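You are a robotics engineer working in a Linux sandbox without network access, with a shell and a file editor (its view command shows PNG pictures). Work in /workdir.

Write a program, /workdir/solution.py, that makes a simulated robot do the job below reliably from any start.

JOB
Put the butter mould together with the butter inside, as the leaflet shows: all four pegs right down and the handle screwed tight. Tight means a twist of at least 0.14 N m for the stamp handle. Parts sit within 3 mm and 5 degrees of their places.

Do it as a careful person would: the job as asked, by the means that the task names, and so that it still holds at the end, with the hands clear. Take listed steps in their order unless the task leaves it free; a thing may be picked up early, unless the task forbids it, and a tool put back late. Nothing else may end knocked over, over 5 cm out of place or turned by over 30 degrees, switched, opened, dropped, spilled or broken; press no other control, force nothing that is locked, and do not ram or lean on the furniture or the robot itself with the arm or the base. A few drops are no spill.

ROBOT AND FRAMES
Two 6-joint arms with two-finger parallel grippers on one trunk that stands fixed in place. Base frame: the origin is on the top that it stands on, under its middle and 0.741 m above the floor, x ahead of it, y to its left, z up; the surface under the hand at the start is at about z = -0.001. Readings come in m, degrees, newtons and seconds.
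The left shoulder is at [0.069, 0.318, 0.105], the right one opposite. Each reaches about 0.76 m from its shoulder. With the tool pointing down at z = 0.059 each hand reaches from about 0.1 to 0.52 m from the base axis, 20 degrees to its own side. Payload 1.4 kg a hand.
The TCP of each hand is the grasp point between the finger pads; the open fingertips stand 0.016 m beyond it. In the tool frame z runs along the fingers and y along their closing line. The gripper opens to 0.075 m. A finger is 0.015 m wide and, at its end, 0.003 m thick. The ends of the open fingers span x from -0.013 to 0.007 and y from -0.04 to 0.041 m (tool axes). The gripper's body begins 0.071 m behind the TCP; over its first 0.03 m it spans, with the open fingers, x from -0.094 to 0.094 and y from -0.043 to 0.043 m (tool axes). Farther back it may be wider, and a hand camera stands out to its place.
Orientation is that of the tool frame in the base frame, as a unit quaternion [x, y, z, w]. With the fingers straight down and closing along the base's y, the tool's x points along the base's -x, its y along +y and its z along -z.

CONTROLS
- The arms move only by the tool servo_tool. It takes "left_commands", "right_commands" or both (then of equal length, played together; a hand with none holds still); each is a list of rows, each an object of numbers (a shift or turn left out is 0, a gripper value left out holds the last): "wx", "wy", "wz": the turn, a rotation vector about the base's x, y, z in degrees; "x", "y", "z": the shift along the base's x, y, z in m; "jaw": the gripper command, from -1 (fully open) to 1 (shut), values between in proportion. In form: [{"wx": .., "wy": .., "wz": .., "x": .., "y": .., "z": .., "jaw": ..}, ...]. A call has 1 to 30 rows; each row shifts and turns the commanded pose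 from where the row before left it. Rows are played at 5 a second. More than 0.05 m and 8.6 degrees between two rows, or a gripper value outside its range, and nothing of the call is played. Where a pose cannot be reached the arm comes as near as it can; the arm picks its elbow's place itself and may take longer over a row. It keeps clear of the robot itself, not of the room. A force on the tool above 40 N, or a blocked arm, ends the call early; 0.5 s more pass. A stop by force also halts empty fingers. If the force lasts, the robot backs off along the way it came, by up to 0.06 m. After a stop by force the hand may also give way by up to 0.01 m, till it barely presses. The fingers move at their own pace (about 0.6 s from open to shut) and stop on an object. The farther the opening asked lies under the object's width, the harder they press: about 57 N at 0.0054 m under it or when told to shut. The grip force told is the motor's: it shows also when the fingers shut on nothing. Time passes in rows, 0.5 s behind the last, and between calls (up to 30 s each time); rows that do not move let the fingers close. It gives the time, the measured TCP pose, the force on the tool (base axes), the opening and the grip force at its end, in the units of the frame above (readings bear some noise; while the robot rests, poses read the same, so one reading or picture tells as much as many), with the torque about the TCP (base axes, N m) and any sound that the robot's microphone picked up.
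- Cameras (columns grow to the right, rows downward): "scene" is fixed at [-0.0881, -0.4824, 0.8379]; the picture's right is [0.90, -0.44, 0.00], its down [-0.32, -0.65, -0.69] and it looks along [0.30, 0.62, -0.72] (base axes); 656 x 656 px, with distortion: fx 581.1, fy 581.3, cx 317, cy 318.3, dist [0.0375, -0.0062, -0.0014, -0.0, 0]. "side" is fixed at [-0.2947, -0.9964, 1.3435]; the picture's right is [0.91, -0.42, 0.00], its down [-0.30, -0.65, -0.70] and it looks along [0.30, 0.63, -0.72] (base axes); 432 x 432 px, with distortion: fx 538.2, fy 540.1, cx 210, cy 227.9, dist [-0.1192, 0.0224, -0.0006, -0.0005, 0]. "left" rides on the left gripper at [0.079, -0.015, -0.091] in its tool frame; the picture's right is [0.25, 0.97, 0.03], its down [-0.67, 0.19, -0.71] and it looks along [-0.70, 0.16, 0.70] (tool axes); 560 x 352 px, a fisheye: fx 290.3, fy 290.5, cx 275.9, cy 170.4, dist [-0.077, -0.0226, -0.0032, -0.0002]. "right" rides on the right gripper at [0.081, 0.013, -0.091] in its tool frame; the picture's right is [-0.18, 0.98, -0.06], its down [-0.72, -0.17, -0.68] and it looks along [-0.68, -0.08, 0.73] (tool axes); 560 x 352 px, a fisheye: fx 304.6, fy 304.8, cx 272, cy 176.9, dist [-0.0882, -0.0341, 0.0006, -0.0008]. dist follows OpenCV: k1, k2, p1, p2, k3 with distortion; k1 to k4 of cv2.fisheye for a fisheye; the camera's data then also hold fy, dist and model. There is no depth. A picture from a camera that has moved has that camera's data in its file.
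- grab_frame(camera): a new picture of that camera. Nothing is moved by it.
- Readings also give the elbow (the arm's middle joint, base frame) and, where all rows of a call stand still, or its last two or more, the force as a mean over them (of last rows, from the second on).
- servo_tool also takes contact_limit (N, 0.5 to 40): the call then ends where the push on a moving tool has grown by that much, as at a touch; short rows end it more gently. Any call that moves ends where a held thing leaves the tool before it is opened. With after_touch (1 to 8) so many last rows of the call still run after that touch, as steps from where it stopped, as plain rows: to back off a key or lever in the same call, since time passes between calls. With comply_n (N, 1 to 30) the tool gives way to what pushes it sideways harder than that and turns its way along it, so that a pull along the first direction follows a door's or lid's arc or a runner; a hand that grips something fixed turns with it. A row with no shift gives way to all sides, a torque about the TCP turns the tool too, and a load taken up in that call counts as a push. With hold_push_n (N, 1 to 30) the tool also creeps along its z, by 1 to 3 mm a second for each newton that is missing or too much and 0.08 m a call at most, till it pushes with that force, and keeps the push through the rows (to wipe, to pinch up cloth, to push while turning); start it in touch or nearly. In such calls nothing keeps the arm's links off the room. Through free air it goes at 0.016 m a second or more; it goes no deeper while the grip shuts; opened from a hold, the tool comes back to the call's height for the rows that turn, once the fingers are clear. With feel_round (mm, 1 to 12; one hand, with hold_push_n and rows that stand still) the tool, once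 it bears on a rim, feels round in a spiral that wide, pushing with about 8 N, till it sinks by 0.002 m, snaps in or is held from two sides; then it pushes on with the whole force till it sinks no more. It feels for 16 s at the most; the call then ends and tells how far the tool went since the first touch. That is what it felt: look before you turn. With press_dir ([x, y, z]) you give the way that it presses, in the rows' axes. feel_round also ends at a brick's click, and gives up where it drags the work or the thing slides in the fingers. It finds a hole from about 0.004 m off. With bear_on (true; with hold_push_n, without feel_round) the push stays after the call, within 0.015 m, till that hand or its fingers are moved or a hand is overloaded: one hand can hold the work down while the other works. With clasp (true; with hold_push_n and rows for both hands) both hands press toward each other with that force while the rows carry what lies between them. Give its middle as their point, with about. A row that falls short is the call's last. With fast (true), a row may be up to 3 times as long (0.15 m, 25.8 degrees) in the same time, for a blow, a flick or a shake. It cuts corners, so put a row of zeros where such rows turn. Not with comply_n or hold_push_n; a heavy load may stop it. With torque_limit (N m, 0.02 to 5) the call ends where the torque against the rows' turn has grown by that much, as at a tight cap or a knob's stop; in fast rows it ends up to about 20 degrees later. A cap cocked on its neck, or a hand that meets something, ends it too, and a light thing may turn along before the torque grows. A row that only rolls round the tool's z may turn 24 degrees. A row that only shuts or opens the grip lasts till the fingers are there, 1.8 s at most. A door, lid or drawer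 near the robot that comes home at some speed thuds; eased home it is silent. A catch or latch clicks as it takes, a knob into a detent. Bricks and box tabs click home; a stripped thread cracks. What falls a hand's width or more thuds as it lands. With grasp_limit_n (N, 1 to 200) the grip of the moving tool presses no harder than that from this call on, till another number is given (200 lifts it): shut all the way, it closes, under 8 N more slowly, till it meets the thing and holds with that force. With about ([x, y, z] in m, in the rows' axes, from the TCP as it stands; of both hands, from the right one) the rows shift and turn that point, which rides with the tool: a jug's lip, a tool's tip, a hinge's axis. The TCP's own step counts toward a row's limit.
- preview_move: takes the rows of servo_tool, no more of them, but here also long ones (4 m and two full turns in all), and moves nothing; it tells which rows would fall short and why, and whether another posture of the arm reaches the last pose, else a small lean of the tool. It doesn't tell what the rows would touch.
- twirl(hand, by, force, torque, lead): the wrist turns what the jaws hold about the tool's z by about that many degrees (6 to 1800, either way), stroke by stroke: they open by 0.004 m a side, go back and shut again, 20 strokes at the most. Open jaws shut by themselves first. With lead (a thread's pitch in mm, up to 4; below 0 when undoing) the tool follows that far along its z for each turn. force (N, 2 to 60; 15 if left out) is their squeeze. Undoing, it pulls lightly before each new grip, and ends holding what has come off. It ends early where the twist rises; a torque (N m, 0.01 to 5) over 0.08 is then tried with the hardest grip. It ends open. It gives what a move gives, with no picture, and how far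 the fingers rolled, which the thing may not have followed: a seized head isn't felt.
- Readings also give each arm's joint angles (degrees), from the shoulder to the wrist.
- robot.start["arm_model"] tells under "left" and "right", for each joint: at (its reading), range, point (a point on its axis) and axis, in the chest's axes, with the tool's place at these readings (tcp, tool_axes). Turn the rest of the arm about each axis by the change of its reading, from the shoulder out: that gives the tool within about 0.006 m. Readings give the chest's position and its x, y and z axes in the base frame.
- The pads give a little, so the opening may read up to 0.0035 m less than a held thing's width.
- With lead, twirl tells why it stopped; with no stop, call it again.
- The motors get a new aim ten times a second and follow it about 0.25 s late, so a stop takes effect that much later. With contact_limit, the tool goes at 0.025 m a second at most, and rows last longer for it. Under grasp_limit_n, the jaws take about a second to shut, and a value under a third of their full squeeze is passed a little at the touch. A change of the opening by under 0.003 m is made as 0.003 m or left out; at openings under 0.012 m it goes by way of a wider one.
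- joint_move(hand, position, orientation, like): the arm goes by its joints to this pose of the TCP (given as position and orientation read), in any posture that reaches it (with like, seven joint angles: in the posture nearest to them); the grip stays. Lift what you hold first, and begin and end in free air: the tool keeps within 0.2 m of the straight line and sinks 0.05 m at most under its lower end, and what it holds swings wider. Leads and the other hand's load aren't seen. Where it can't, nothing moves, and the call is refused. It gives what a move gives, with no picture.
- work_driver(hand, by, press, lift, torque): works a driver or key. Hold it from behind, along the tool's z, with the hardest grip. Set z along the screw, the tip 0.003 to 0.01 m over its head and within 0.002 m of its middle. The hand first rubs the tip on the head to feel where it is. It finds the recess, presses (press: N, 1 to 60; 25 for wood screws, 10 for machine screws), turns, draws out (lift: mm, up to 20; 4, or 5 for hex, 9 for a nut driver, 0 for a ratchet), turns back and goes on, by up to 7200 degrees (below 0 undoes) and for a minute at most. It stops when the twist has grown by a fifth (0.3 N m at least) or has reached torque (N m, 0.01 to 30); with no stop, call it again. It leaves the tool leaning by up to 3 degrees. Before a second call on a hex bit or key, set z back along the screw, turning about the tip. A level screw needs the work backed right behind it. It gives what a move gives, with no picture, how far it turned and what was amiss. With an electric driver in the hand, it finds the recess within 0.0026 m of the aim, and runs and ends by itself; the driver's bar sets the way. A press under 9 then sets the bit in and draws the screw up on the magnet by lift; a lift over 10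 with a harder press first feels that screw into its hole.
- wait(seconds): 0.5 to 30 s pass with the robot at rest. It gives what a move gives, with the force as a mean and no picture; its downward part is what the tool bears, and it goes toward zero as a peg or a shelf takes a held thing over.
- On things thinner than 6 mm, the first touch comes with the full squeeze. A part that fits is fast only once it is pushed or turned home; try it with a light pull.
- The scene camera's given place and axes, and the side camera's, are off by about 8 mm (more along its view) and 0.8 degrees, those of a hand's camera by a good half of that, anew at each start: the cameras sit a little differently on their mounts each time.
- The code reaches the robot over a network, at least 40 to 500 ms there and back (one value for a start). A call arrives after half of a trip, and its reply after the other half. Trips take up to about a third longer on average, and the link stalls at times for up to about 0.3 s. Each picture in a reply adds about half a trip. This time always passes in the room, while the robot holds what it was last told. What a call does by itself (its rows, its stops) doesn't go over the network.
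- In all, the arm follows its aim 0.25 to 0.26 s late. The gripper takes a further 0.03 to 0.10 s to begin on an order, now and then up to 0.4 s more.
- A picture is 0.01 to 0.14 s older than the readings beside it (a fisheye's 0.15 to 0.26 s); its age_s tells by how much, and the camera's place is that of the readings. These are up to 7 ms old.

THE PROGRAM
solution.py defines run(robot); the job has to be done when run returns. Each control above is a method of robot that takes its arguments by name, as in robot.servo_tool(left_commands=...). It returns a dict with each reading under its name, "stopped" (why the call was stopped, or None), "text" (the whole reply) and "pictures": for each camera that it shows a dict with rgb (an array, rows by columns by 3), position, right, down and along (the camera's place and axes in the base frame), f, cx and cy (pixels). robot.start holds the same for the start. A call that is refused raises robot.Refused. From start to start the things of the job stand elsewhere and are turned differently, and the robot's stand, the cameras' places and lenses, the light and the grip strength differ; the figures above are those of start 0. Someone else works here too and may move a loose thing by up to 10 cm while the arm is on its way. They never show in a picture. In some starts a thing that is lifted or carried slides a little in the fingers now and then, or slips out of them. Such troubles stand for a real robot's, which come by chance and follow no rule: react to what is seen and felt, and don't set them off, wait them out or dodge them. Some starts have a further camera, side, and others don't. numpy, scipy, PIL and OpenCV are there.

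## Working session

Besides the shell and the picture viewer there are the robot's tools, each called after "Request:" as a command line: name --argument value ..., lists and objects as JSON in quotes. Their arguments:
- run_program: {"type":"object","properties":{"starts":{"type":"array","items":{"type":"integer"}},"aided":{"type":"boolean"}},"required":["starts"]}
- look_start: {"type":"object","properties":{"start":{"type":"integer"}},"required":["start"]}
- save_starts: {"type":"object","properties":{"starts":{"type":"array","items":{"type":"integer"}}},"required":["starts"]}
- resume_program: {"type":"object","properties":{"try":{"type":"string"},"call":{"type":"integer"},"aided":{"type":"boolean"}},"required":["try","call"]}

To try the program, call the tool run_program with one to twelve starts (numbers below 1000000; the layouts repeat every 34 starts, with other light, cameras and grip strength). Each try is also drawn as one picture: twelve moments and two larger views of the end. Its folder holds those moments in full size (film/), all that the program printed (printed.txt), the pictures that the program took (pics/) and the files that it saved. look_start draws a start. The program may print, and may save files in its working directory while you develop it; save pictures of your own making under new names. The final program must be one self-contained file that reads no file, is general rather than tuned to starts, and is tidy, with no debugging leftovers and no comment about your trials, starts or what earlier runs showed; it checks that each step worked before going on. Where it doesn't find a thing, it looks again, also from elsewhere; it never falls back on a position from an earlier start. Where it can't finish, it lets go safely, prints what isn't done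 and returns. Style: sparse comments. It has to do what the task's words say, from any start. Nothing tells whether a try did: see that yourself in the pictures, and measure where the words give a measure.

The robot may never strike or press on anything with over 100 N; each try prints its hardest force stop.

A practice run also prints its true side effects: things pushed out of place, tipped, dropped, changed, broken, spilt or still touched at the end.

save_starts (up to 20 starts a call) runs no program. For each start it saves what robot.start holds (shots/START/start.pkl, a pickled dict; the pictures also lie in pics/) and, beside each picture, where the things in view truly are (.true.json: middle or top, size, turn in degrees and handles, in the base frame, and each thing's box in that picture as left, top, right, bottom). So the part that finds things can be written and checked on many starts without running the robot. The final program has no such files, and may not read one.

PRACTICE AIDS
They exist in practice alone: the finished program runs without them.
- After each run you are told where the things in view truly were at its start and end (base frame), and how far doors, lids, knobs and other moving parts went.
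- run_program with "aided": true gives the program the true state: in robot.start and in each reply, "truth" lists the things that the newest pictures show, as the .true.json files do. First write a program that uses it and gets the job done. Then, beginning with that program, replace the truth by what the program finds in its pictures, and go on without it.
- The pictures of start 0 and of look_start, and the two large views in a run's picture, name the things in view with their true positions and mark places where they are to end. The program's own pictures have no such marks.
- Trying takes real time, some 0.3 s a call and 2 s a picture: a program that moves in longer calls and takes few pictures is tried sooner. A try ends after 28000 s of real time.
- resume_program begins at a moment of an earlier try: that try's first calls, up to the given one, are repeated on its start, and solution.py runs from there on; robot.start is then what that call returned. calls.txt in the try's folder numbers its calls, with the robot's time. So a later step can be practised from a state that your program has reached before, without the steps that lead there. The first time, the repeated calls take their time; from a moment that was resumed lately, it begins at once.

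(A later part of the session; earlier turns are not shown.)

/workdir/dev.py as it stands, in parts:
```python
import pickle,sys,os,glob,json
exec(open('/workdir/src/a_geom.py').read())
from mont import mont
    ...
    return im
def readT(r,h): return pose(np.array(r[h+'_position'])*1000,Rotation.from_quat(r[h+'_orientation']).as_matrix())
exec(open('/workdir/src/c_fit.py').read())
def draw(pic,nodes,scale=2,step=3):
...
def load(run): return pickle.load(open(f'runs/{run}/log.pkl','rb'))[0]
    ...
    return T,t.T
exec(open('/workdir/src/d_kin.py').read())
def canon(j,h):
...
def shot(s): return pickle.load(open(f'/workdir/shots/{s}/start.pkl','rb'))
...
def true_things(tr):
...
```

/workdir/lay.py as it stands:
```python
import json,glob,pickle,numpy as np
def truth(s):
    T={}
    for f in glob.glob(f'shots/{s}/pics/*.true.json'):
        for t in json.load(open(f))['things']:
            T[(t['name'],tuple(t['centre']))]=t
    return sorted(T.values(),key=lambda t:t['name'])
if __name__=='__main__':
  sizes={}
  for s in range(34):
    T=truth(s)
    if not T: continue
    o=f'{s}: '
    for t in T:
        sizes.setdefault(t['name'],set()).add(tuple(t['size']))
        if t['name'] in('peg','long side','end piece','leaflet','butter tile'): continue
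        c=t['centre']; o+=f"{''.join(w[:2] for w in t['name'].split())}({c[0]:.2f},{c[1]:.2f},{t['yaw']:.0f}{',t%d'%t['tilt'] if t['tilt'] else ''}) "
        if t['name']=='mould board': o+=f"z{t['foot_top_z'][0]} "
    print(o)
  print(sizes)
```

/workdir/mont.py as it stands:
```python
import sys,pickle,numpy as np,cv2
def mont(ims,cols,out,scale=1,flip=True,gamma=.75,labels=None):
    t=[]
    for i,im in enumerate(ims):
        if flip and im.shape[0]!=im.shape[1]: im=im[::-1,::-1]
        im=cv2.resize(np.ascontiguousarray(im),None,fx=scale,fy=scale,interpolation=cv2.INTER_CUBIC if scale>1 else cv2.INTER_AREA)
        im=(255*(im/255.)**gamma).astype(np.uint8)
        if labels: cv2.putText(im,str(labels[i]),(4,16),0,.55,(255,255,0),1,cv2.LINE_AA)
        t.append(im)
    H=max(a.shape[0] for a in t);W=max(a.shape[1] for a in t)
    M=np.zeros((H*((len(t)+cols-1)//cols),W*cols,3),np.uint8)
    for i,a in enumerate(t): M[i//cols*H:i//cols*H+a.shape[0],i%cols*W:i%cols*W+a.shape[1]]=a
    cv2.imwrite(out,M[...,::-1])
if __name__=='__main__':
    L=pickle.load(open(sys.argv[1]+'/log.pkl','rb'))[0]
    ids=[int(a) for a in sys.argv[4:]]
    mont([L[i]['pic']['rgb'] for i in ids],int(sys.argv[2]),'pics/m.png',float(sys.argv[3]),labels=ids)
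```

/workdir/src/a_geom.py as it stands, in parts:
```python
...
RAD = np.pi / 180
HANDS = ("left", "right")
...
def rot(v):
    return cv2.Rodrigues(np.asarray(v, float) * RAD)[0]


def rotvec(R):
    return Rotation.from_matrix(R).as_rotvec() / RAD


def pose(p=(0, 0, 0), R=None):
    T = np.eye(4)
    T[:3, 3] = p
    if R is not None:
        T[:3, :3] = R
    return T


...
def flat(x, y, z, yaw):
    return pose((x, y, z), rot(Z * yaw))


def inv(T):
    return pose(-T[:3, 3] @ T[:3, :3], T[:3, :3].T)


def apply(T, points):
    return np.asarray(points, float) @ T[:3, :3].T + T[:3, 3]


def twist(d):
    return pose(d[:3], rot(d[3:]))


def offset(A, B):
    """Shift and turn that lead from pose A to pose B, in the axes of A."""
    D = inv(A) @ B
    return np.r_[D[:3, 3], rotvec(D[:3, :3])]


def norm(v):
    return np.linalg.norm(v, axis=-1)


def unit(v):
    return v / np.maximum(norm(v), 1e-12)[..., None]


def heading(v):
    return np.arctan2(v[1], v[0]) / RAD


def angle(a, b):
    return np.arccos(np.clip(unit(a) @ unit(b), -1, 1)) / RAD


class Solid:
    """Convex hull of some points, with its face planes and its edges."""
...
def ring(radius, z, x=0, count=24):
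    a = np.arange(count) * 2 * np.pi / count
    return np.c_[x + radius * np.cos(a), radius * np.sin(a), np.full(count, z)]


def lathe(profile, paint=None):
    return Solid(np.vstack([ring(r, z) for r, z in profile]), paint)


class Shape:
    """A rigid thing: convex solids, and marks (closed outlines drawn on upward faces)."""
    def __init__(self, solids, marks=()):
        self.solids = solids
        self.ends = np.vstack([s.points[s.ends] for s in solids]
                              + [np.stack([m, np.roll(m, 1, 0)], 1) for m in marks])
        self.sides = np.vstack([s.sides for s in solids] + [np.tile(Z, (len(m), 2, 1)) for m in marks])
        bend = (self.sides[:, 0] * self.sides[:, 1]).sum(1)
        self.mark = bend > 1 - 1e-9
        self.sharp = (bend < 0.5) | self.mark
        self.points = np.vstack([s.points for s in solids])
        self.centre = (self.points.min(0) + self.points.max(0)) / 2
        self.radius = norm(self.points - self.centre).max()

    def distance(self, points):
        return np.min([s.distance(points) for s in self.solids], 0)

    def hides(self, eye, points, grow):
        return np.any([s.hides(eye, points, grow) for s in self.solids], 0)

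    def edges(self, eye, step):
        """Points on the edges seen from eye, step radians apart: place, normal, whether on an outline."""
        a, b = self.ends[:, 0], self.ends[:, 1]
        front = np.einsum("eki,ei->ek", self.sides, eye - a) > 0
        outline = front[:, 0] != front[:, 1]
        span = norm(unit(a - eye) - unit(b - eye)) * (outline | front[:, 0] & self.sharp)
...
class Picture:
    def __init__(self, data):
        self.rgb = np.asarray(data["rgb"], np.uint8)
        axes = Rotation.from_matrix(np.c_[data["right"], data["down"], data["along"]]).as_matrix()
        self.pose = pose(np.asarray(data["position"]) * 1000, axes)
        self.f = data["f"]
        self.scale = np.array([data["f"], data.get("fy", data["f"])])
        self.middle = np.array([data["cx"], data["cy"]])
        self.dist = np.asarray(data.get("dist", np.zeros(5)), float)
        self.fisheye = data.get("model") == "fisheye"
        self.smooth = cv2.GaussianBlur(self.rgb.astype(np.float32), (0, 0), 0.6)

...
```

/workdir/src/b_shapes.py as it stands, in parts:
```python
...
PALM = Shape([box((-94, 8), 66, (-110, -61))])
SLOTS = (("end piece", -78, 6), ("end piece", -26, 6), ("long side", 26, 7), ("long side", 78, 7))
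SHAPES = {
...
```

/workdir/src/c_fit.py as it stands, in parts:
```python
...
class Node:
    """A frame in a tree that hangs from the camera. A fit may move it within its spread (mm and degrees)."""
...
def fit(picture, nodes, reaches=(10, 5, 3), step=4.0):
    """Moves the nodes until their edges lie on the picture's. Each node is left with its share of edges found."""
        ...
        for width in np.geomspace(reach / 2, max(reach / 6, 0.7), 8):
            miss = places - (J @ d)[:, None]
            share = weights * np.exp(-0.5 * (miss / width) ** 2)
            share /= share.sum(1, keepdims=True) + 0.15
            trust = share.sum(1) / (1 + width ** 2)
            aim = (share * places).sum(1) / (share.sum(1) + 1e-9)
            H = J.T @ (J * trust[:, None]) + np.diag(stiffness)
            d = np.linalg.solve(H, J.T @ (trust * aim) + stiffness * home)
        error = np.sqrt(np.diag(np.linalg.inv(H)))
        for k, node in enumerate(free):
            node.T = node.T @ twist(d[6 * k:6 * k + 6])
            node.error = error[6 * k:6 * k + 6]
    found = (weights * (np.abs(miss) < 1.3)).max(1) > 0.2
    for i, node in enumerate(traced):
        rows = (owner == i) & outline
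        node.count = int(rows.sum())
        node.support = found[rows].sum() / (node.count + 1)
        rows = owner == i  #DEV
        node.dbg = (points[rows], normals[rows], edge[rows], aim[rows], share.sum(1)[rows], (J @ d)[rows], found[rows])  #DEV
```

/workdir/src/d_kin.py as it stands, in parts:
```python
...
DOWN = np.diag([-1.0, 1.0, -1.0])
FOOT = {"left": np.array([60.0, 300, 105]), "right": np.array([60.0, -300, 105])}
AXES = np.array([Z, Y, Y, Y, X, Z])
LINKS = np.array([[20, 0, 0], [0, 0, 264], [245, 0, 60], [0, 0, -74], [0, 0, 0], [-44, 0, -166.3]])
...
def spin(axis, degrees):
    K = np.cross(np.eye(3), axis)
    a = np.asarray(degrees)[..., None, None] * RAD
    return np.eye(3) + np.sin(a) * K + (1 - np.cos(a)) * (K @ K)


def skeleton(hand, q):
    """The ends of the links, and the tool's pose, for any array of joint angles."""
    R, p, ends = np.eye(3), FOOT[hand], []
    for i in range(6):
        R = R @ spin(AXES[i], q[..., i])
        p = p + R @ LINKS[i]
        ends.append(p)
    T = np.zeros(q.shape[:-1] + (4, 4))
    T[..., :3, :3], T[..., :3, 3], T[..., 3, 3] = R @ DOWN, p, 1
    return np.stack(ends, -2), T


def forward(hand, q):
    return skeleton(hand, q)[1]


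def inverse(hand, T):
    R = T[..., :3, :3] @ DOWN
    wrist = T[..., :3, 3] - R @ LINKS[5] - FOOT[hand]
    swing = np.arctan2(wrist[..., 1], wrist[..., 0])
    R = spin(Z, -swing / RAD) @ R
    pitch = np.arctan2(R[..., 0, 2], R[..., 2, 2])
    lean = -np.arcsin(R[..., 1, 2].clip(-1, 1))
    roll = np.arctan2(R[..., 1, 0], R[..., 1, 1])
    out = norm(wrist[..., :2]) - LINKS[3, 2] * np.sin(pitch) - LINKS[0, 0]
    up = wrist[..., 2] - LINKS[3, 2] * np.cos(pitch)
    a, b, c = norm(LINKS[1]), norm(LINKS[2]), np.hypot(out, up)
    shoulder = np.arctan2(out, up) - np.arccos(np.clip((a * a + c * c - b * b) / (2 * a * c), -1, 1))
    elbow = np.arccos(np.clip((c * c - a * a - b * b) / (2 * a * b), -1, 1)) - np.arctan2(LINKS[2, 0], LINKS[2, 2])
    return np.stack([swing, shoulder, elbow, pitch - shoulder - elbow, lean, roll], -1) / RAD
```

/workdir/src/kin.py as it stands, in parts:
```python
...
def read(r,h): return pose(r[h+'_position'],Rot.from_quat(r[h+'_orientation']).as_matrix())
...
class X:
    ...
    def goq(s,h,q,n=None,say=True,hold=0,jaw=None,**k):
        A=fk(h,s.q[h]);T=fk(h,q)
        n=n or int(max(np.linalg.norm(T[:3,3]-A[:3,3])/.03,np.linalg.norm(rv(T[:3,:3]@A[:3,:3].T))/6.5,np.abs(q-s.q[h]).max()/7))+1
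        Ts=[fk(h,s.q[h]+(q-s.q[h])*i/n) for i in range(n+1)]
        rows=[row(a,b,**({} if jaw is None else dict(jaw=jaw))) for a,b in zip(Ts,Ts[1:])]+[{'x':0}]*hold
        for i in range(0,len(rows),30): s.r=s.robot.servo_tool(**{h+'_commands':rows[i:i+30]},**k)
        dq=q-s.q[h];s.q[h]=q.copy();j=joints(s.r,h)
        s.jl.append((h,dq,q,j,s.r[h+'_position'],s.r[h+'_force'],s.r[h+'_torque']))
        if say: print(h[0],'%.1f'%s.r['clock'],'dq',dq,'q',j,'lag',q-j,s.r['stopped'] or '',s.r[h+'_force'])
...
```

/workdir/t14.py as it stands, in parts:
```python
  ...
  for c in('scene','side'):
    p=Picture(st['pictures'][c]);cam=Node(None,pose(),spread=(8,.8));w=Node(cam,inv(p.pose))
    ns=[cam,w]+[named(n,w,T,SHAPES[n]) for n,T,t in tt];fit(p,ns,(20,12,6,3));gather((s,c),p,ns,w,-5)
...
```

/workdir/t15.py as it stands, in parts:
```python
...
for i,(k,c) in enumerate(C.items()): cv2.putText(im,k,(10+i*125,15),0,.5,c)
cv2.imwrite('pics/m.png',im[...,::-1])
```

```bash
cd /workdir && cat > t16.py <<'EOF'
from dev import *
for s in sorted([int(a) for a in os.listdir('shots')],key=lambda s:(s%34,s)):
    if s%34 not in (0,1,2,3,4,5,12,14,29,33): continue
    tt=true_things(truth(s));o=f'{s}: '
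    for n,T,t in tt:
        if n not in('peg','long side','end piece'): o+=f"{n[:4]}({T[0,3]:.0f},{T[1,3]:.0f},{heading(T[:3,0]):.0f}{',t%d'%t if t and n!='handle' else ''}) "
    R=[T for n,T,t in tt if n=='rack']
    if R: o+=' | '+' '.join(f"{n[0]}{(inv(R[0])@T)[:3,3].round().astype(int).tolist()}{t or ''}".replace(' ','') for n,T,t in tt if n in('long side','end piece'))
    print(o)
mont([cv2.resize(shot(s)['pictures'][c]['rgb'],(600,600)) for c in('scene','side') for s in(6,40,39)],3,'pics/m.png')
EOF
python3 t16.py
```

```text
0: butt(36,-106,-159) stam(420,95,-37) tile(363,-56,-106) leaf(652,75,-93) boar(268,194,-89) peg (205,-51,-91) rack(294,511,-69) hand(441,299,-112)  | e[0,-78,10] e[1,-26,10] l[1,27,10] l[1,78,10]
34: butt(36,-106,-159) stam(420,95,-37) tile(363,-56,-106) leaf(652,75,-93) boar(268,194,-89) peg (205,-51,-91) rack(294,511,-69) hand(441,299,-112)  | e[0,-78,10] e[1,-26,10] l[1,27,10] l[1,78,10]
68: butt(36,-106,-159) stam(420,95,-37) tile(363,-56,-106) leaf(652,75,-93) boar(268,194,-89) peg (205,-51,-91) rack(294,511,-69) hand(441,299,-112)  | e[0,-78,10] e[1,-26,10] l[1,27,10] l[1,78,10]
1: butt(207,-69,-35,t10) stam(412,-64,174) tile(277,-17,47,t180) leaf(670,-93,-140) boar(430,249,-120) peg (99,135,-156) rack(689,352,-156) hand(580,115,-132)  | e[-1,-78,10] e[-1,-26,10] l[-1,25,10] l[0,78,10]
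35: butt(207,-69,-35,t10) stam(412,-64,174) tile(277,-17,47,t180) leaf(670,-93,-140) boar(430,249,-120) peg (99,135,-156) rack(689,352,-156) hand(580,115,-132)  | e[-1,-78,10] e[-1,-26,10] l[-1,25,10] l[0,78,10]
69: butt(207,-69,-35,t10) stam(412,-64,174) tile(277,-17,47,t180) leaf(670,-93,-140) boar(430,249,-120) peg (99,135,-156) rack(689,352,-156) hand(580,115,-132)  | e[-1,-78,10] e[-1,-26,10] l[-1,25,10] l[0,78,10]
2: butt(350,-26,-83) stam(471,-31,-166) tile(351,-37,-86) leaf(705,269,-96) boar(274,203,173) peg (146,-48,-131) rack(196,514,-130) hand(408,367,151)  | e[0,-77,10] e[1,-26,10] l[0,26,10] l[1,78,10]
36: butt(350,-26,-83) stam(471,-31,-166) tile(351,-37,-86) leaf(705,269,-96) boar(274,203,173) peg (146,-48,-131) rack(196,514,-130) hand(408,367,151)  | e[0,-77,10] e[1,-26,10] l[0,26,10] l[1,78,10]
3: butt(464,-11,-109) stam(485,355,62) tile(448,-71,-102) leaf(651,49,-93) boar(235,113,-9) peg (202,-199,-94) rack(226,443,-79) hand(456,201,-86)  | e[0,-78,10] e[0,-25,10] l[0,26,10] l[0,78,10]
37: butt(464,-11,-109) stam(485,355,62) tile(448,-71,-102) leaf(651,49,-93) boar(235,113,-9) peg (202,-199,-94) rack(226,443,-79) hand(456,201,-86)  | e[0,-78,10] e[0,-25,10] l[0,26,10] l[0,78,10]
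4: butt(473,-3,-97,t5) stam(464,174,82) tile(428,-119,-82) boar(318,205,-104) peg (157,-93,-74) rack(324,529,-88) hand(584,183,-103)  | e[0,-78,10] e[0,-26,10] l[1,26,10] l[1,78,10]
38: butt(473,-3,-97,t5) stam(464,174,82) tile(428,-119,-82) boar(318,205,-104) peg (157,-93,-74) rack(324,529,-88) hand(584,183,-103)  | e[0,-78,10] e[0,-26,10] l[1,26,10] l[1,78,10]
5: butt(442,-499,-59,t5) stam(437,-307,171) tile(355,-520,-95,t180) leaf(652,-296,-96) boar(220,-230,86) peg (140,-516,-134) rack(356,50,-79) hand(484,-173,-140)  | e[0,-78,10] e[0,-26,10] l[8,0,10] l[0,78,10]
39: butt(442,-499,-59,t5) stam(437,-307,171) tile(355,-520,-95,t180) leaf(652,-296,-96) boar(220,-230,86) peg (140,-516,-134) rack(356,50,-79) hand(484,-173,-140)  | e[0,-78,10] e[0,-26,10] l[8,0,10] l[0,78,10]
73: butt(442,-499,-59,t5) stam(437,-307,171) tile(355,-520,-95,t180) leaf(652,-296,-96) boar(220,-230,86) peg (140,-516,-134) rack(356,50,-79) hand(484,-173,-140)  | e[0,-78,10] e[0,-26,10] l[8,0,10] l[0,78,10]
107: butt(442,-499,-59,t5) stam(437,-307,171) tile(355,-520,-95,t180) leaf(652,-296,-96) boar(220,-230,86) peg (140,-516,-134) rack(356,50,-79) hand(484,-173,-140)  | e[0,-78,10] e[0,-26,10] l[8,0,10] l[0,78,10]
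141: butt(442,-499,-59,t5) stam(437,-307,171) tile(355,-520,-95,t180) leaf(652,-296,-96) boar(220,-230,86) peg (140,-516,-134) rack(356,50,-79) hand(484,-173,-140)  | e[0,-78,10] e[0,-26,10] l[8,0,10] l[0,78,10]
12: butt(234,-100,-158) stam(486,70,-103) tile(246,-47,-81) leaf(582,-124,-130) boar(343,218,-37) rack(494,471,-129) hand(582,267,-130)  | e[0,-78,10] e[1,-26,10] l[1,26,10] l[1,78,10]
46: butt(234,-100,-158) stam(486,70,-103) tile(246,-47,-81) leaf(582,-124,-130) boar(343,218,-37) rack(494,471,-129) hand(582,267,-130)  | e[0,-78,10] e[1,-26,10] l[1,26,10] l[1,78,10]
14: butt(525,-510,14,t5) stam(511,-354,-95) tile(445,-524,-87) boar(328,-213,-83) rack(201,81,-50) hand(415,15,-155) jar(662,274,-92)  | e[0,-78,10] e[0,-26,10] l[1,26,10] l[1,77,10]
48: butt(525,-510,14,t5) stam(511,-354,-95) tile(445,-524,-87) boar(328,-213,-83) rack(201,81,-50) hand(415,15,-155) jar(662,274,-92)  | e[0,-78,10] e[0,-26,10] l[1,26,10] l[1,77,10]
29: butt(357,-9,-76) stam(371,137,143) tile(234,81,-136) leaf(640,-15,-138) boar(283,444,113) hand(485,200,-23) 
63: butt(357,-9,-76) stam(371,137,143) tile(234,81,-136) leaf(640,-15,-138) boar(283,444,113) hand(485,200,-23) 
33: butt(213,333,88) stam(454,78,145) tile(223,110,-176) leaf(499,-166,172) boar(440,291,-71) peg (226,225,-175) rack(722,276,-158) hand(601,64,19)  | e[1,-78,10] e[0,-26,10] l[0,26,10] l[-1,78,10]
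67: butt(213,333,88) stam(454,78,145) tile(223,110,-176) leaf(499,-166,172) boar(440,291,-71) peg (226,225,-175) rack(722,276,-158) hand(601,64,19)  | e[1,-78,10] e[0,-26,10] l[0,26,10] l[-1,78,10]
101: butt(213,333,88) stam(454,78,145) tile(223,110,-176) leaf(499,-166,172) boar(440,291,-71) peg (226,225,-175) rack(722,276,-158) hand(601,64,19)  | e[1,-78,10] e[0,-26,10] l[0,26,10] l[-1,78,10]
135: butt(213,333,88) stam(454,78,145) tile(223,110,-176) leaf(499,-166,172) boar(440,291,-71) peg (226,225,-175) rack(722,276,-158) hand(601,64,19)  | e[1,-78,10] e[0,-26,10] l[0,26,10] l[-1,78,10]
```

View /workdir/pics/m.png

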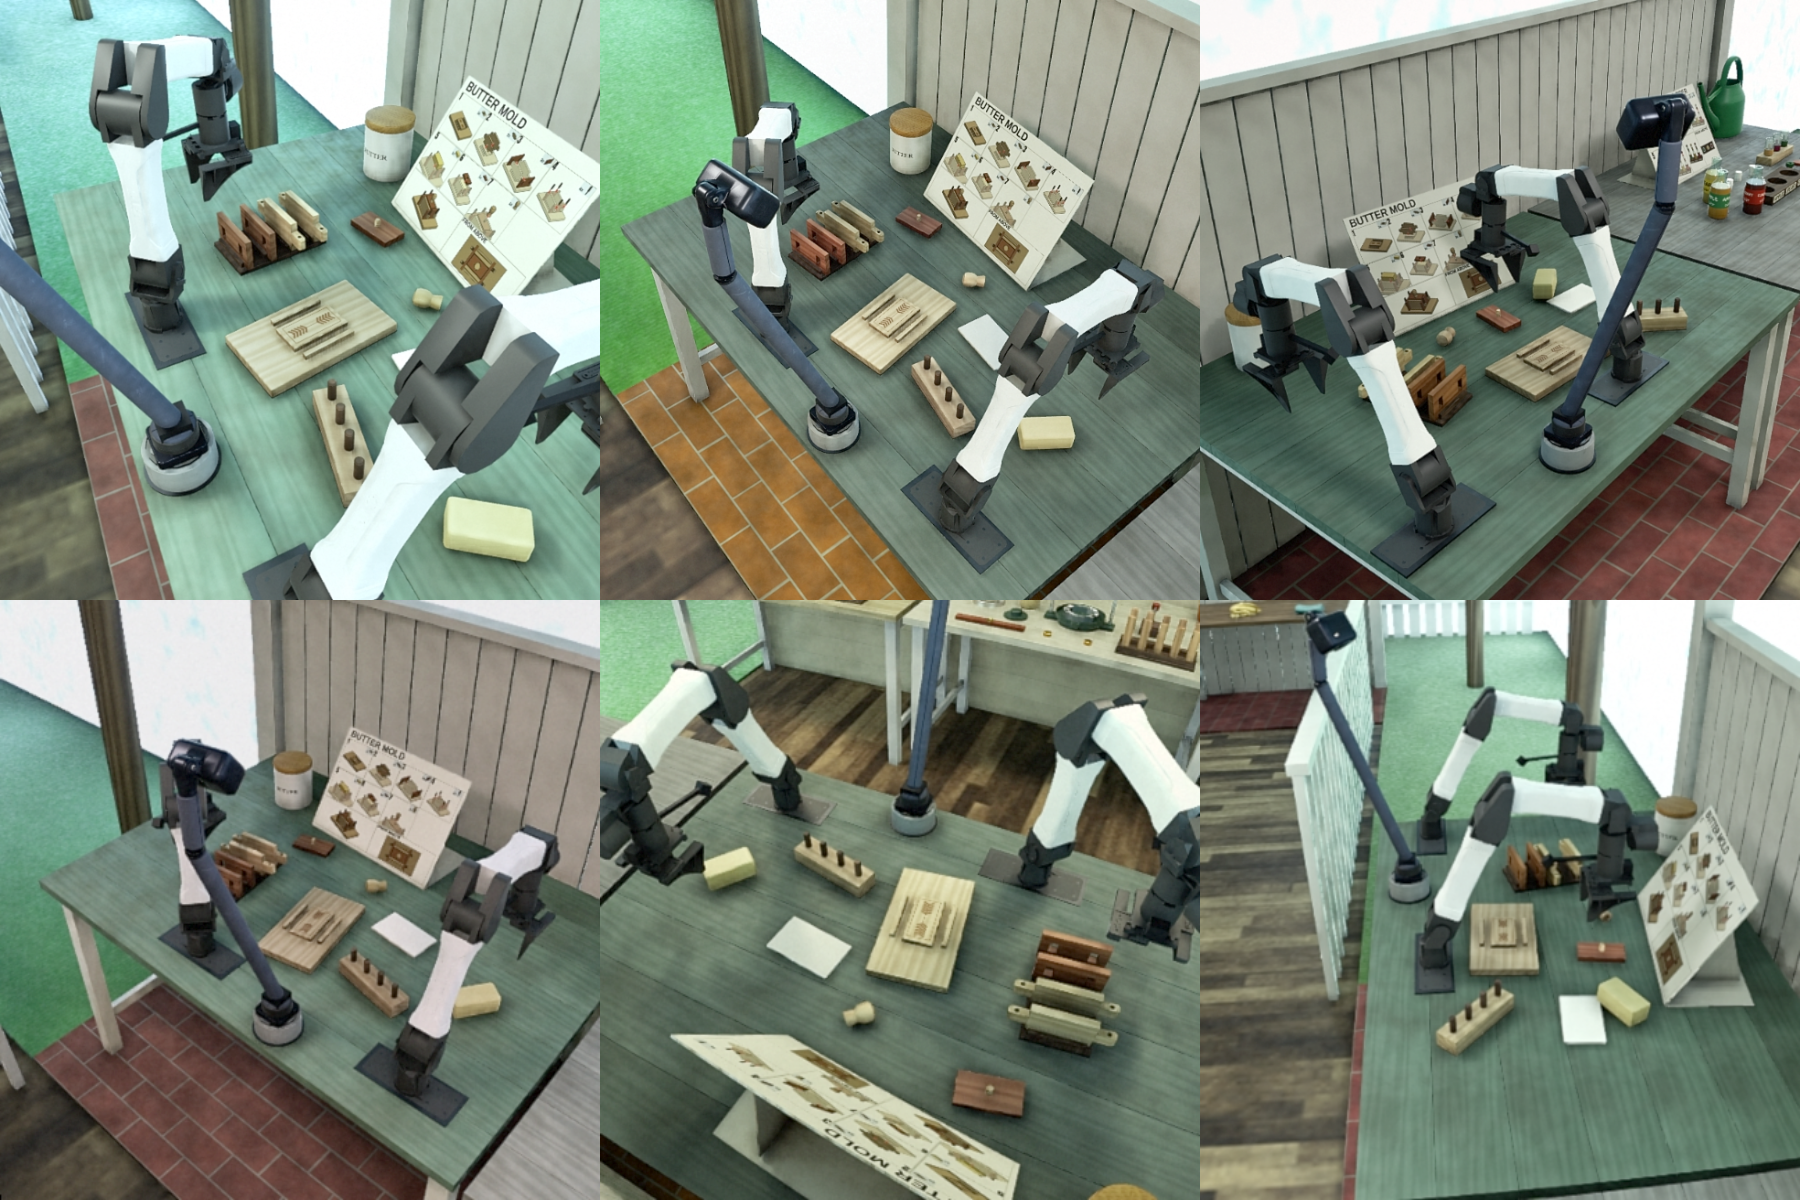

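```bash
cd /workdir && python3 - <<'EOF'
s=open('src/d_kin.py').read()
a=s.index('def skeleton');b=s.index('def inverse')
s=s[:a]+'''def skeleton(hand, q):
    """The poses of the links' far ends, for any array of joint angles."""
    R, p = np.eye(3), FOOT[hand]
    links = np.zeros(q.shape + (4, 4))
    for i in range(6):
        R = R @ spin(AXES[i], q[..., i])
        p = p + R @ LINKS[i]
        links[..., i, :3, :3], links[..., i, :3, 3], links[..., i, 3, 3] = R, p, 1
    return links


def forward(hand, q):
    return skeleton(hand, q)[..., 5, :, :] @ pose(R=DOWN)


def joint_lines(hand, q):
    """Each joint's place and axis, and the middle of the link that it carries."""
    links = skeleton(hand, q)
    spans, axes = [np.einsum("...ij,...j->...i", links[..., :3, :3], v) for v in (LINKS, AXES)]
    return links[..., :3, 3] - spans, axes, links[..., :3, 3] - spans / 2


def weight_torques(hand, q):
    places, axes, middles = joint_lines(hand, q)
    beyond = np.triu(np.tile(MASSES, (6, 1)))
    moment = beyond @ middles - beyond.sum(1)[:, None] * places
    return (np.cross(moment, -9.81e-3 * Z) * axes).sum(-1)


'''+s[b:]
s=s.replace("LOW =","MASSES = np.array([0, 1.3, 1.0, 0.45, 0.35, 0.8])\nLOW =")
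open('src/d_kin.py','w').write(s)
EOF
cat t8.py; cat > t17.py <<'EOF'
from dev import *
C=pickle.load(open('cal.pkl','rb'))
NOM=np.array([0,25.4,-16.3,-8.4,0,0])
MEAN=np.zeros((8,6));SP=np.array([[3,3,3,4,4,4],[.01,.1,.1,.3,.3,.01],[.2]*6,[1.]*6,[1.]*6,[4,4,4,.8,.8,.3],[.7,.7,.7,.2,.2,.2],[3,3,3,1,1,1]])
def model(h,E,T,way):
    zero,flex,play,sin,cos,base,tool,rest=E
    def true(q,way): return pose(FOOT[h])@twist(base)@pose(-FOOT[h])@forward(h,q+zero+flex*weight_torques(h,q)+play*way+sin*np.sin(q*RAD)+cos*(np.cos(q*RAD)-1))
    shift=(true(NOM,0)-forward(h,NOM))[:3,3]+rest[:3]
    return true(inverse(h,pose(-shift)@T),way)@twist(tool)
A=[]
for (run,h),D in C.items():
    Q=np.array([c[0] for c in D]);T=forward(h,Q);way=np.sign([c[3] for c in D]);B0=D[0][2];M=np.array([inv(c[1]) for c in D])
    def res(x,k=slice(None)):
        E=MEAN+SP*x[6:].reshape(8,6);P=np.linalg.inv(model(h,E,T[k],way[k]))@B0@twist(x[:6]*[.5,.5,.5,.02,.02,.4])@M[k]
        return np.r_[(np.c_[P[:,:3,3]/.4,rotvec(P[:,:3,:3])/.15]).ravel(),x]
    s=least_squares(res,np.zeros(54),loss='soft_l1',f_scale=3);r=s.fun[:-54].reshape(-1,6)*[.4,.4,.4,.15,.15,.15]
    print(run,h,len(D),r.std(0),'%.0f'%s.cost);A.append(MEAN+SP*s.x[6:].reshape(8,6))
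    for n in (6,10):
        s=least_squares(res,np.zeros(54),loss='soft_l1',f_scale=3,args=(slice(0,n),));r=res(s.x)[6*n:-54].reshape(-1,6)*[.4,.4,.4,.15,.15,.15];print('    held out',n,np.sqrt((r**2).mean(0)))
print(np.mean(A,0));print(np.std(A,0))
EOF
python3 t17.py
```

```text
from dev import *
out={}
for run in('007_start10','007_start26','007_start27'):
    L=load(run);JL=pickle.load(open(f'runs/{run}/log.pkl','rb'))[1]
    for h in HANDS:
        E=[e for e in L if e['cam']==h and e['tag'] in('cal',)]
        M0,M=mount(L,h);off=np.zeros(6)
        for it in range(2):
          D=[]
          for e in E:
            p=Picture(e['pic']);tool=Node(None,M);q=canon(e['r'][h+'_joint angles'],h);B=tpose(e,'mould board')
            slack=Node(tool,pose(),spread=(10,4));b=Node(slack,inv(forward(h,q+off))@B,BOARD)
            fit(p,[tool,slack,b]+gripper(tool,75),(50,35,25,12,6,3,3)[2*it:])
            if b.support>.6: D.append((q,inv(M)@b.seen(),B,min([j for j in JL if j[0]==h],key=lambda j:norm(j[3]-q))[1],offset(forward(h,q),p.pose@M0)))
          off=np.median([inverse(h,d[2]@inv(d[1]))-d[0] for d in D],0)
        print(run,h,len(D),off,np.std([d[4] for d in D],0));out[run,h]=D
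pickle.dump(out,open('cal.pkl','wb'))
007_start10 left 22 [0.48 0.35 0.38 0.15 0.19 0.12] 71
    held out 6 [2.06 0.92 0.94 0.24 0.27 0.2 ]
    held out 10 [0.93 0.3  0.6  0.32 0.43 0.31]
007_start10 right 22 [0.28 0.34 0.25 0.11 0.15 0.05] 36
    held out 6 [0.85 0.66 0.56 0.14 0.23 0.31]
    held out 10 [0.54 0.65 0.43 0.12 0.21 0.32]
007_start26 left 22 [0.29 0.64 0.45 0.22 0.17 0.12] 90
    held out 6 [1.01 1.45 1.07 0.45 0.33 0.27]
    held out 10 [0.41 0.87 0.5  0.34 0.26 0.4 ]
007_start26 right 22 [0.34 0.41 0.21 0.14 0.1  0.07] 40
    held out 6 [0.57 0.87 0.59 0.18 0.15 0.19]
    held out 10 [0.58 0.52 0.63 0.19 0.12 0.14]
007_start27 left 22 [0.37 0.41 0.43 0.14 0.19 0.1 ] 66
    held out 6 [0.59 0.52 0.79 0.41 0.32 0.17]
    held out 10 [0.79 0.99 0.71 0.24 0.28 0.61]
007_start27 right 22 [0.35 0.39 0.33 0.17 0.14 0.08] 54
    held out 6 [0.93 0.82 0.79 0.57 0.46 0.24]
    held out 10 [0.61 0.88 0.55 0.34 0.38 0.18]
[[-0.08  0.26 -0.32  2.11 -0.03 -0.02]
 [ 0.    0.02  0.01  0.23  0.03 -0.  ]
 [-0.17 -0.06 -0.01 -0.02 -0.05 -0.04]
 [-0.02  0.43  0.24 -0.67 -0.41  0.01]
 [ 0.09  0.23  0.11  0.44  0.07 -0.02]
 [-0.18  0.44  0.15 -0.16 -0.74 -0.  ]
 [-0.02  0.2  -0.28  0.08  0.21 -0.01]
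 [-0.63 -0.09 -0.15  0.    0.    0.  ]]
[[0.35 0.32 0.78 2.16 1.5  1.94]
 [0.   0.02 0.04 0.08 0.1  0.  ]
 [0.01 0.04 0.02 0.02 0.02 0.03]
 [0.18 0.19 0.37 0.37 0.16 0.04]
 [0.28 0.33 0.44 0.35 0.47 0.05]
 [0.28 0.47 0.19 0.29 0.22 0.  ]
 [0.16 0.13 0.45 0.07 0.18 0.01]
 [0.92 1.31 0.97 0.   0.   0.  ]]
```

```bash
cd /workdir && python3 - <<'EOF'
s=open('src/c_fit.py').read()
s=s.replace("error = np.sqrt(np.diag(np.linalg.inv(H)))","scatter = np.linalg.inv(H)").replace("node.error = error[6 * k:6 * k + 6]","node.scatter = scatter[6 * k:6 * k + 6, 6 * k:6 * k + 6]")
open('src/c_fit.py','w').write(s)
EOF
cat > src/e_arm.py <<'EOF'


# ---------------------------------------------------------------- one arm

LAG = np.array([0.4, 0.95, 0.9, 0.75, 0.75, 0.65])  # a moving joint trails its command by this much
BREAKAWAY = np.array([0.5, 1.0, 1.0, 0.85, 0.8, 0.6])
PLAY = np.array([0.17, 0.06, 0.02, 0.02, 0.05, 0.04])
STIFFNESS = np.array([80, 80, 80, 10, 10, 10]) * RAD
REST = np.array([0, 25.4, -16.3, -8.4, 0, 0])  # the posture in which the position reads true

# An arm's errors by row: joint zeros, sag per N m, sine and cosine terms, foot, tool, reading at rest.
ERROR_MEAN = np.array([[0, 0, 0, 0, 0, 0], [0, 0.03, 0.02, 0.23, 0.05, 0], [0, 0, 0, 0, 0, 0], [0, 0, 0, 0, 0, 0],
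                       [0, 0, 5, 0, -0.5, 0], [0, 0, 0, 0, 0, 0], [0, 0, -5, 0, 0, 0]])
ERROR_SPREAD = np.array([[1, 1.5, 1.5, 4, 4, 4], [0, 0.05, 0.05, 0.15, 0.15, 0], [0.7] * 6, [0.7] * 6,
                         [2, 2, 6, 0.5, 0.6, 0], [0.6, 0.6, 0.6, 0.2, 0.2, 0.2], [2, 2, 6, 0, 0, 0]])

# Balls (x, y, z, radius) that cover a finger, the rest of the hand, and the links by their number.
FINGER_BALLS = np.array([(2.5, 1, 12, 3), (-5.5, 1.5, 10, 3), (1, 2.5, 2, 4.5), (-12, 3, 2, 4), (0, 4, -11, 5.5),
                         (-21, 4, -7, 4.5), (-30, 6, -17, 6), (-3, 8, -30, 9), (-41, 9, -31, 9), (-55, 13, -48, 12),
                         (-85, 13, -60, 12), (-6, 13, -56, 12), (-30, 13, -52, 12)])
HAND_BALLS = np.array([(x, y, -84, 25) for x in (-18, -70) for y in (-40, 0, 40)]
                      + [(-44, 0, -115, 36), (-44, 0, -160, 38), (10, 0, -118, 14), (45, 0, -110, 16)])
LINK_BALLS = [(3, (68, 0, 0), 46), (3, (0, 0, 74), 48), (2, (-70, 0, 0), 42), (2, (-140, 0, 0), 42),
              (2, (-200, 0, -10), 50), (1, (0, 0, 0), 52), (1, (0, 0, -70), 42), (1, (0, 0, -130), 36),
              (1, (0, 0, -190), 40), (0, (0, 0, 0), 48), (0, (-20, 0, -60), 48)]


class Trouble(Exception):
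    pass


def true_pose(hand, errors, q):
    zero, sag, sine, cosine, foot, tool, _ = errors
    q = q + zero + sag * weight_torques(hand, q) + sine * np.sin(q * RAD) + cosine * (np.cos(q * RAD) - 1)
    return pose(FOOT[hand]) @ twist(foot) @ pose(-FOOT[hand]) @ forward(hand, q) @ twist(tool)


def reading_shift(hand, errors):
    return (true_pose(hand, errors, REST) - forward(hand, REST))[:3, 3] + errors[6, :3]


class Arm:
    """Poses are in the base frame, shifted so that the table's top is at z = 0."""

    def __init__(self, robot, hand):
        self.robot, self.hand = robot, hand
        self.outward = 1 if hand == "left" else -1
        self.errors = ERROR_MEAN
        self.slack = pose()  # what the latest picture adds to the model
        self.way = np.zeros(6)  # where each joint stands in its play
        self.doubt = np.full(6, 0.1)  # variance of the command as it is known here
        self.load = 0.0
        self.held = self.mount = None
        self.note(robot.start)
        self.command = self.read

    def note(self, reply):
        self.reply = reply
        position, orientation, width = [reply[f"{self.hand}_{name}"] for name in ("position", "orientation", "width")]
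        self.read = pose(np.multiply(position, 1000), Rotation.from_quat(orientation).as_matrix())
        self.width = width * 1000
        self.shift = reading_shift(self.hand, self.errors)
        self.motors = self.angles(self.read)

    def angles(self, read):
        return inverse(self.hand, pose(-self.shift) @ read)

    @property
    def q(self):
        return self.motors - PLAY * self.way

    def place(self, q):
        return self.slack @ true_pose(self.hand, self.errors, q)

    def world(self):
        return self.place(self.q)

    def solve(self, T):
        q = wanted = inverse(self.hand, T)
        for _ in range(4):
            q = q + wanted - inverse(self.hand, self.place(q))
        return q

    def reach(self, T):
        """Like solve, but leans the tool outward where the wrist cannot bend far enough."""
        T = T.copy()
        q = self.solve(T)
        for _ in range(6):
            excess = (q[..., 3] - HIGH[3] + 0.5).clip(0, 20)
            if excess.max() < 0.2:
                break
            T[..., :3, :3] = spin(Z, q[..., 0]) @ spin(Y, -excess) @ spin(Z, -q[..., 0]) @ T[..., :3, :3]
            q = self.solve(T)
        return q

    def jacobian(self, tip):
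        """Motion of a point of the tool for one degree of each joint."""
        places, axes, _ = joint_lines(self.hand, self.q + self.errors[0])
        return np.vstack([np.cross(axes, apply(self.world(), tip) - places).T * RAD, axes.T])

    def strain(self, force, tip=(0, 0, 0)):
        """How far the command has to lead the joints for the tool to exert a force."""
        return force @ self.jacobian(tip)[:3] / RAD / 1000 / STIFFNESS

    def balls(self, q, width):
        fingers = [(FINGER_BALLS + (0, width / 2, 0, 0)) * (1, side, 1, 1) for side in SIGNS]
        local = np.vstack(fingers + [HAND_BALLS, np.r_[apply(self.mount, -8 * Z), 20]])
        tool = self.place(q)
        links = skeleton(self.hand, q + self.errors[0])
        centres = [local[:, :3] @ tool[:, :3, :3].swapaxes(1, 2) + tool[:, None, :3, 3]]
        centres += [(links[:, i, :3] @ np.r_[at, 1])[:, None] for i, at, _ in LINK_BALLS]
        return np.concatenate(centres, 1), np.r_[local[:, 3], [r for *_, r in LINK_BALLS]]

    def calibrate(self, sightings, board, spread):
        """Fits the errors to tool poses seen from the board. Returns the board's pose and the worst misfit."""
        reads, ways, seen, weights = [np.array(a) for a in zip(*sightings)]

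        def unpack(x):
            return ERROR_MEAN + ERROR_SPREAD * x[3:].reshape(-1, 6), board @ flat(*x[:2] * spread, 0, x[2] * spread / 5)

        def misfit(x):
            errors, placed = unpack(x)
            q = inverse(self.hand, pose(-reading_shift(self.hand, errors)) @ reads) - PLAY * ways
            D = np.linalg.inv(placed @ seen) @ true_pose(self.hand, errors, q)
            return np.r_[np.einsum("nij,nj->ni", weights, np.c_[D[:, :3, 3], rotvec(D[:, :3, :3])]).ravel(), x]

        result = least_squares(misfit, np.zeros(3 + ERROR_MEAN.size), method="lm", ftol=1e-3)
        self.errors, board = unpack(result.x)
        self.slack = pose()
        self.note(self.reply)
        return board, norm(result.fun[:6 * len(reads)].reshape(-1, 6)).max()

    def call(self, control, **options):
        before = self.motors
        self.note(getattr(self.robot, control)(**options))
        self.way = (self.way + (self.motors - before) / 0.17).clip(-1, 1)
        return self.reply

    def servo(self, rows, **options):
        return self.call("servo_tool", **{f"{self.hand}_commands": rows}, **options)

    def lose_command(self):
        self.command, self.doubt = self.read, np.full(6, 4.0)

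    def play(self, joints, **options):
        """Commands these joint angles, a row each. Tells whether all were played."""
        rows = []
        for T in pose(self.shift) @ forward(self.hand, np.clip(joints, LOW - 1, HIGH + 1)):
            step = np.r_[T[:3, 3] - self.command[:3, 3], rotvec(T[:3, :3] @ self.command[:3, :3].T)]
            count = int(max(norm(step[:3]) / 48, norm(step[3:]) / 8.4)) + 1
            values = step / count / (1000, 1000, 1000, 1, 1, 1)
            rows += [dict(zip(("x", "y", "z", "wx", "wy", "wz"), values.tolist()))] * count
            self.command = T
        for first in range(0, len(rows), 30):
            if self.servo(rows[first:first + 30], **options)["stopped"] or "short" in self.reply["text"]:
                self.lose_command()
                return False
        return True

    def follow(self, path, pace=30.0, free=True):
        """Moves through joint angles at pace mm a row, leading each joint by its friction."""
        corners = np.vstack([self.q, path])
        tools = forward(self.hand, corners)
        steps = []
        for a, b, A, B in zip(corners, corners[1:], tools, tools[1:]):
            d = offset(A, B)
            count = int(max(norm(d[:3]), 4.2 * norm(d[3:]), 4.2 * abs(b - a).max()) / pace) + 1
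            steps += list(np.linspace(a, b, count + 1)[1:])
        anchor, lead, run, joints = corners[0], np.zeros(6), np.zeros(6), []
        for q in steps:
            moved = (q - anchor) * (abs(q - anchor) > 0.12)
            run = np.where(moved * run < 0, 0, run) + moved
            anchor, lead = anchor + moved, np.sign(run) * (LAG + PLAY)
            joints += [q + lead] if joints else [corners[0] + lead, q + lead]
        carry = self.strain(Z * self.load)
        if not self.play(np.array(joints + joints[-1:]) + carry):
            return False
        self.way = np.where(abs(run) > 0.8, np.sign(run), self.way)
        if free:
            surplus = self.angles(self.command) - self.motors - np.sign(run) * LAG - self.strain(Z * self.load)
            gain = self.doubt / (self.doubt + 0.06) * (abs(run) > 1.5 + 2 * np.sqrt(self.doubt))
            self.command = pose(self.shift) @ forward(self.hand, self.angles(self.command) - gain * surplus)
            self.doubt = self.doubt * (1 - gain) + 0.001
            self.surplus = surplus * (gain > 0)  #DEV
        return True

    def line(self, goal, pace=6.0, free=True):
        start = self.world()
        d = offset(start, goal)
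        shares = np.linspace(0, 1, int(max(norm(d[:3]), 3 * norm(d[3:])) / pace * 1.1) + 2)[1:]
        return self.follow(self.reach(np.array([start @ twist(d * s) for s in shares])), 1.5 * pace, free)

    def step(self, change, force=(0, 0, 0), tip=(0, 0, 0)):
        """Turns some joints by a little. The others are left unstrained, so that their friction holds them."""
        way = np.sign(change)
        aim = np.where(way != 0, self.q + change + way * (BREAKAWAY + PLAY), self.motors)
        aim = aim + self.strain(Z * self.load + force, tip)
        return self.play(np.array([(self.angles(self.command) + aim) / 2, aim, aim, aim]))

    def miss(self, goal, tip):
        T = self.world()
        return np.r_[apply(goal, tip) - apply(T, tip), rotvec(goal[:3, :3] @ T[:3, :3].T)]

    def settle(self, goal, tolerance, tip=(0, 0, 0), axes=np.eye(3), tries=8):
        """Brings a point of the tool within a tolerance along and about some axes, moving as few joints as will do."""
        scale = np.kron(np.eye(2), axes.T) / np.asarray(tolerance, float)[:, None]
        for _ in range(tries):
            miss, J = scale @ self.miss(goal, tip), scale @ self.jacobian(tip)
            if abs(miss).max() < 1:
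                return True
            options = []
            for chosen in list(itertools.product((0, 1), repeat=6))[1:]:
                A = J * chosen
                change = np.linalg.solve(A.T @ A + 0.02 * np.eye(6), A.T @ miss)
                change = np.clip(change, LOW - self.q, HIGH - self.q) * chosen
                options.append((norm(miss - A @ change) ** 2 + 0.15 ** 2 * (A * A).sum(), change))
            if not self.step(min(options, key=lambda option: option[0])[1]):
                break
        return abs(scale @ self.miss(goal, tip)).max() < 1

    def open(self, width=75.0):
        self.servo([{"jaw": float(np.clip(1 - width / 37.5, -1, 1))}] * 2)

    def grip(self, force=200):
        self.servo([{"jaw": 1.0}] * 4, grasp_limit_n=force)
EOF
cat > src/g_scene.py <<'EOF'


# ---------------------------------------------------------------- the things on the table

POLE = Shape([lathe([(52, 0), (52, 38), (34, 80)]), Solid(np.vstack([ring(22, 70), ring(22, 600, -190)]))])


def level(shift, yaw, give=0.0):
    """Spread of a thing that stands on a level face."""
    return shift, shift, give, give, give, yaw


class Thing:
    """T is its pose on what carries it: another thing, an arm, or the table (None)."""

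    def __init__(self, kind, T, parent=None):
        self.kind, self.shape, self.T, self.parent = kind, SHAPES[kind], T, parent

    def world(self):
        return self.parent.world() @ self.T if self.parent else self.T

    def centre(self):
        return apply(self.world(), self.shape.centre)

    def root(self):
        return self.parent.root() if isinstance(self.parent, Thing) else self

    def pass_to(self, parent):
        self.T = inv(parent.world()) @ self.world() if parent else self.world()
        self.parent = parent


class View:
    """A picture, and how the arms stood when it was taken."""

    def __init__(self, data, arms, arm=None):
        self.picture, self.arm = Picture(data), arm
        if arm:
            self.read, self.way, self.width, self.slack = arm.read, arm.way, arm.width, arm.slack
        else:
            self.slack = pose(Z * ERROR_MEAN[4, 2])
        self.postures = [(a, a.q, a.width) for a in arms]
        self.paints = None

    def mount(self):
        return self.arm.mount if self.arm else pose()

    def unslacked(self):
        if not self.arm:
            return self.picture.pose
        return true_pose(self.arm.hand, self.arm.errors, self.arm.angles(self.read) - PLAY * self.way)

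    def eye(self):
        return self.slack @ self.unslacked() @ self.mount()


def gripper(tool, width, traced=False):
    fingers = [Node(tool, pose(Y * s * width / 2), FINGERS[s], margin=0 if traced else 1.2, traced=traced) for s in SIGNS]
    return [tool, Node(tool, pose(), PALM, traced=False)] + fingers


class Match:
    """Fits the things named in spreads to a view, starting from guesses. The other things only hide them."""

    def __init__(self, view, things, spreads, doubt, reaches, guesses=None):
        self.view, self.spreads = view, spreads
        tool = Node(None, inv(view.mount()))
        self.slack = Node(tool, pose(), spread=doubt)
        self.nodes = {view.arm: tool, None: Node(self.slack, inv(view.slack @ view.unslacked()))}

        def node(thing):
            if thing not in self.nodes:
                if isinstance(thing, Arm):
                    self.nodes[thing] = Node(node(None), thing.world())
                else:
                    self.nodes[thing] = Node(node(thing.parent), (guesses or {}).get(thing, thing.T), thing.shape,
                                             spreads.get(thing), 0 if thing in spreads else 2, thing in spreads)
            return self.nodes[thing]

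        self.all = [self.slack] + [node(t) for t in things] + (gripper(tool, view.width) if view.arm else [])
        fit(view.picture, self.all, reaches)

    def support(self, *things):
        """The share of the things' outlines that the picture shows."""
        nodes = [self.nodes[t] for t in things]
        return sum(n.support * (n.count + 1) for n in nodes) / (sum(n.count for n in nodes) + 4)

    def tool(self):
        return inv(self.slack.T @ self.nodes[None].T)

    def accept(self):
        for thing in self.spreads:
            thing.T = self.nodes[thing].T
        self.view.slack = self.tool() @ inv(self.view.unslacked())


class Scene:
    def __init__(self, robot):
        self.robot = robot
        self.arms = [Arm(robot, hand) for hand in HANDS]
        self.things = []
        for arm in self.arms:
            data = robot.start["pictures"].get(arm.hand) or robot.grab_frame(camera=arm.hand)["pictures"][arm.hand]
            arm.mount = inv(arm.read) @ Picture(data).pose

    def view(self, camera):
        arm = next((a for a in self.arms if a.hand == camera), None)
        return View(self.robot.grab_frame(camera=camera)["pictures"][camera], self.arms, arm)

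    def family(self, root):
        return [t for t in self.things if t.root() is root]

    def distance(self, points, ignore=(), limit=110):
        """How far points are from the table and from what stands on it."""
        result = np.minimum(points[..., 2], limit)
        standing = [(t.shape, t.world()) for t in self.things if t not in ignore and not isinstance(t.parent, Arm)]
        for shape, T in standing + [(POLE, pose())]:
            local = apply(inv(T), points)
            near = norm(local - local.clip(shape.points.min(0), shape.points.max(0))) < result
            result[near] = np.minimum(result[near], shape.gap(local[near]))
        return result

    def clearance(self, arm, q, width, ignore=(), load=None):
        """The least room round the arm, and round points that it carries, in each posture."""
        centres, radii = arm.balls(q, width)
        room = (self.distance(centres[:, :-2], ignore) - radii[:-2]).min(1)
        other = self.arms[arm is self.arms[0]]
        far, far_radii = other.balls(other.q[None], other.width)
        room = np.minimum(room, (norm(centres[:, :, None] - far) - radii[:, None] - far_radii).min((1, 2)))
        hand = slice(0, -len(LINK_BALLS))
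        own = norm(centres[:, hand, None] - centres[:, None, -5:]) - radii[hand, None] - radii[-5:]
        room = np.minimum(room, own.min((1, 2)))
        if load is not None:
            points = np.array([apply(T, load) for T in arm.place(q)])
            own = norm(points[:, :, None] - centres[:, None, -5:]) - radii[-5:]
            room = np.min([room, self.distance(points, ignore).min(1), own.min((1, 2))], 0)
        return room

    def route(self, arm, goal, margin=25):
        """Joint angles that lead to the goal with room to spare, or None."""
        def raised(q, by):
            return np.clip(q + (0, -by, 0, by, 0, 0), np.minimum(LOW, q), np.maximum(HIGH - 1, q))

        def tucked(q):
            return np.array([q[0], -12, -12, -6, 0, q[5]])

        start = arm.q
        load = apply(arm.held.T, arm.held.shape.outposts) if arm.held else None
        lifts = sorted(itertools.product((0, 7, 15, 28), repeat=2), key=sum)
        paths = [[start, raised(start, a), raised(goal, b), goal] for a, b in lifts]
        paths += [[*path[:2], tucked(start), tucked(goal), *path[2:]] for path in paths]
        best, chosen = -0.6 * margin, None
        for path in paths:
            q = np.vstack([np.linspace(a, b, int(abs(b - a).max() / 3) + 2) for a, b in zip(path, path[1:])])
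            room = self.clearance(arm, q, arm.width, load=load)
            gone = np.r_[0, np.cumsum(abs(np.diff(q, axis=0)).max(1))]
            needed = np.minimum(np.minimum(room[0] + 0.5 * gone, room[-1] + 0.5 * (gone[-1] - gone)) - 2, margin)
            spare = (room - needed).min()
            if spare > best and room.min() > min(room[0], room[-1], 8) - 2:
                best, chosen = spare, np.array(path[1:])
            if spare >= 0:
                break
        return chosen

    def travel(self, arm, goal, margin=25):
        path = self.route(arm, goal, margin)
        if path is None:
            raise Trouble("no free way for the arm")
        done = arm.follow(path, 22 if arm.held else 32)
        arm.slack = pose()
        if not done:
            raise Trouble("the arm was stopped on its way")

    def park(self, arm):
        goal = np.array([65 * arm.outward, -25, 0, -6, 0, 0])
        if abs(arm.q - goal).max() > 5:
            self.travel(arm, goal)

    def viewpoints(self, arm, target, near, far, margin=45):
        """Postures from which the hand's camera sees a point past the fingers."""
        rng = np.random.default_rng(0)
        sight = unit(np.array([-0.45, 0, 1]))
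        cone = spin(Z, rng.uniform(0, 360, 3000)) @ spin(Y, rng.uniform(0, 55, 3000)) @ spin(Z, rng.uniform(0, 360, 3000))
        tools = np.tile(pose(), (3000, 1, 1))
        tools[:, :3, :3] = cone @ DOWN @ rot(Y * angle(sight, Z))
        tools[:, :3, 3] = target - (tools[:, :3, :3] @ sight) * rng.uniform(near, far, (3000, 1))
        tools = tools @ pose(-arm.mount[:3, 3])
        q = arm.solve(tools[tools[:, 2, 2] < -0.5])
        q = q[((q > LOW + 6) & (q < HIGH - 3)).all(1) & (abs(q[:, 4]) < 45) & (q[:, 2] > -62)][:400]
        return q[self.clearance(arm, q, 75) > margin] if len(q) else q
EOF
python3 - <<'EOF'
s=open('/workdir/src/a_geom.py').read()
s=s.replace('''        self.radius = norm(self.points - self.centre).max()

    def distance(self, points):
        return np.min([s.distance(points) for s in self.solids], 0)
''','''        self.radius = norm(self.points - self.centre).max()
        rim = np.vstack([self.points, self.ends.mean(1)])
        self.outposts = rim[np.unique((rim / 12).round(), axis=0, return_index=True)[1]]

    def distance(self, points):
        return np.min([s.distance(points) for s in self.solids], 0)

    def gap(self, points):
        """Like distance, but closer to the truth round corners."""
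        boxes = [norm(points - points.clip(s.points.min(0), s.points.max(0))) for s in self.solids]
        planes = [s.distance(points) for s in self.solids]
        return np.where(np.greater(planes, 0), np.maximum(boxes, planes), planes).min(0)
''')
open('/workdir/src/a_geom.py','w').write(s)
EOF
```

```text
(no output)
```

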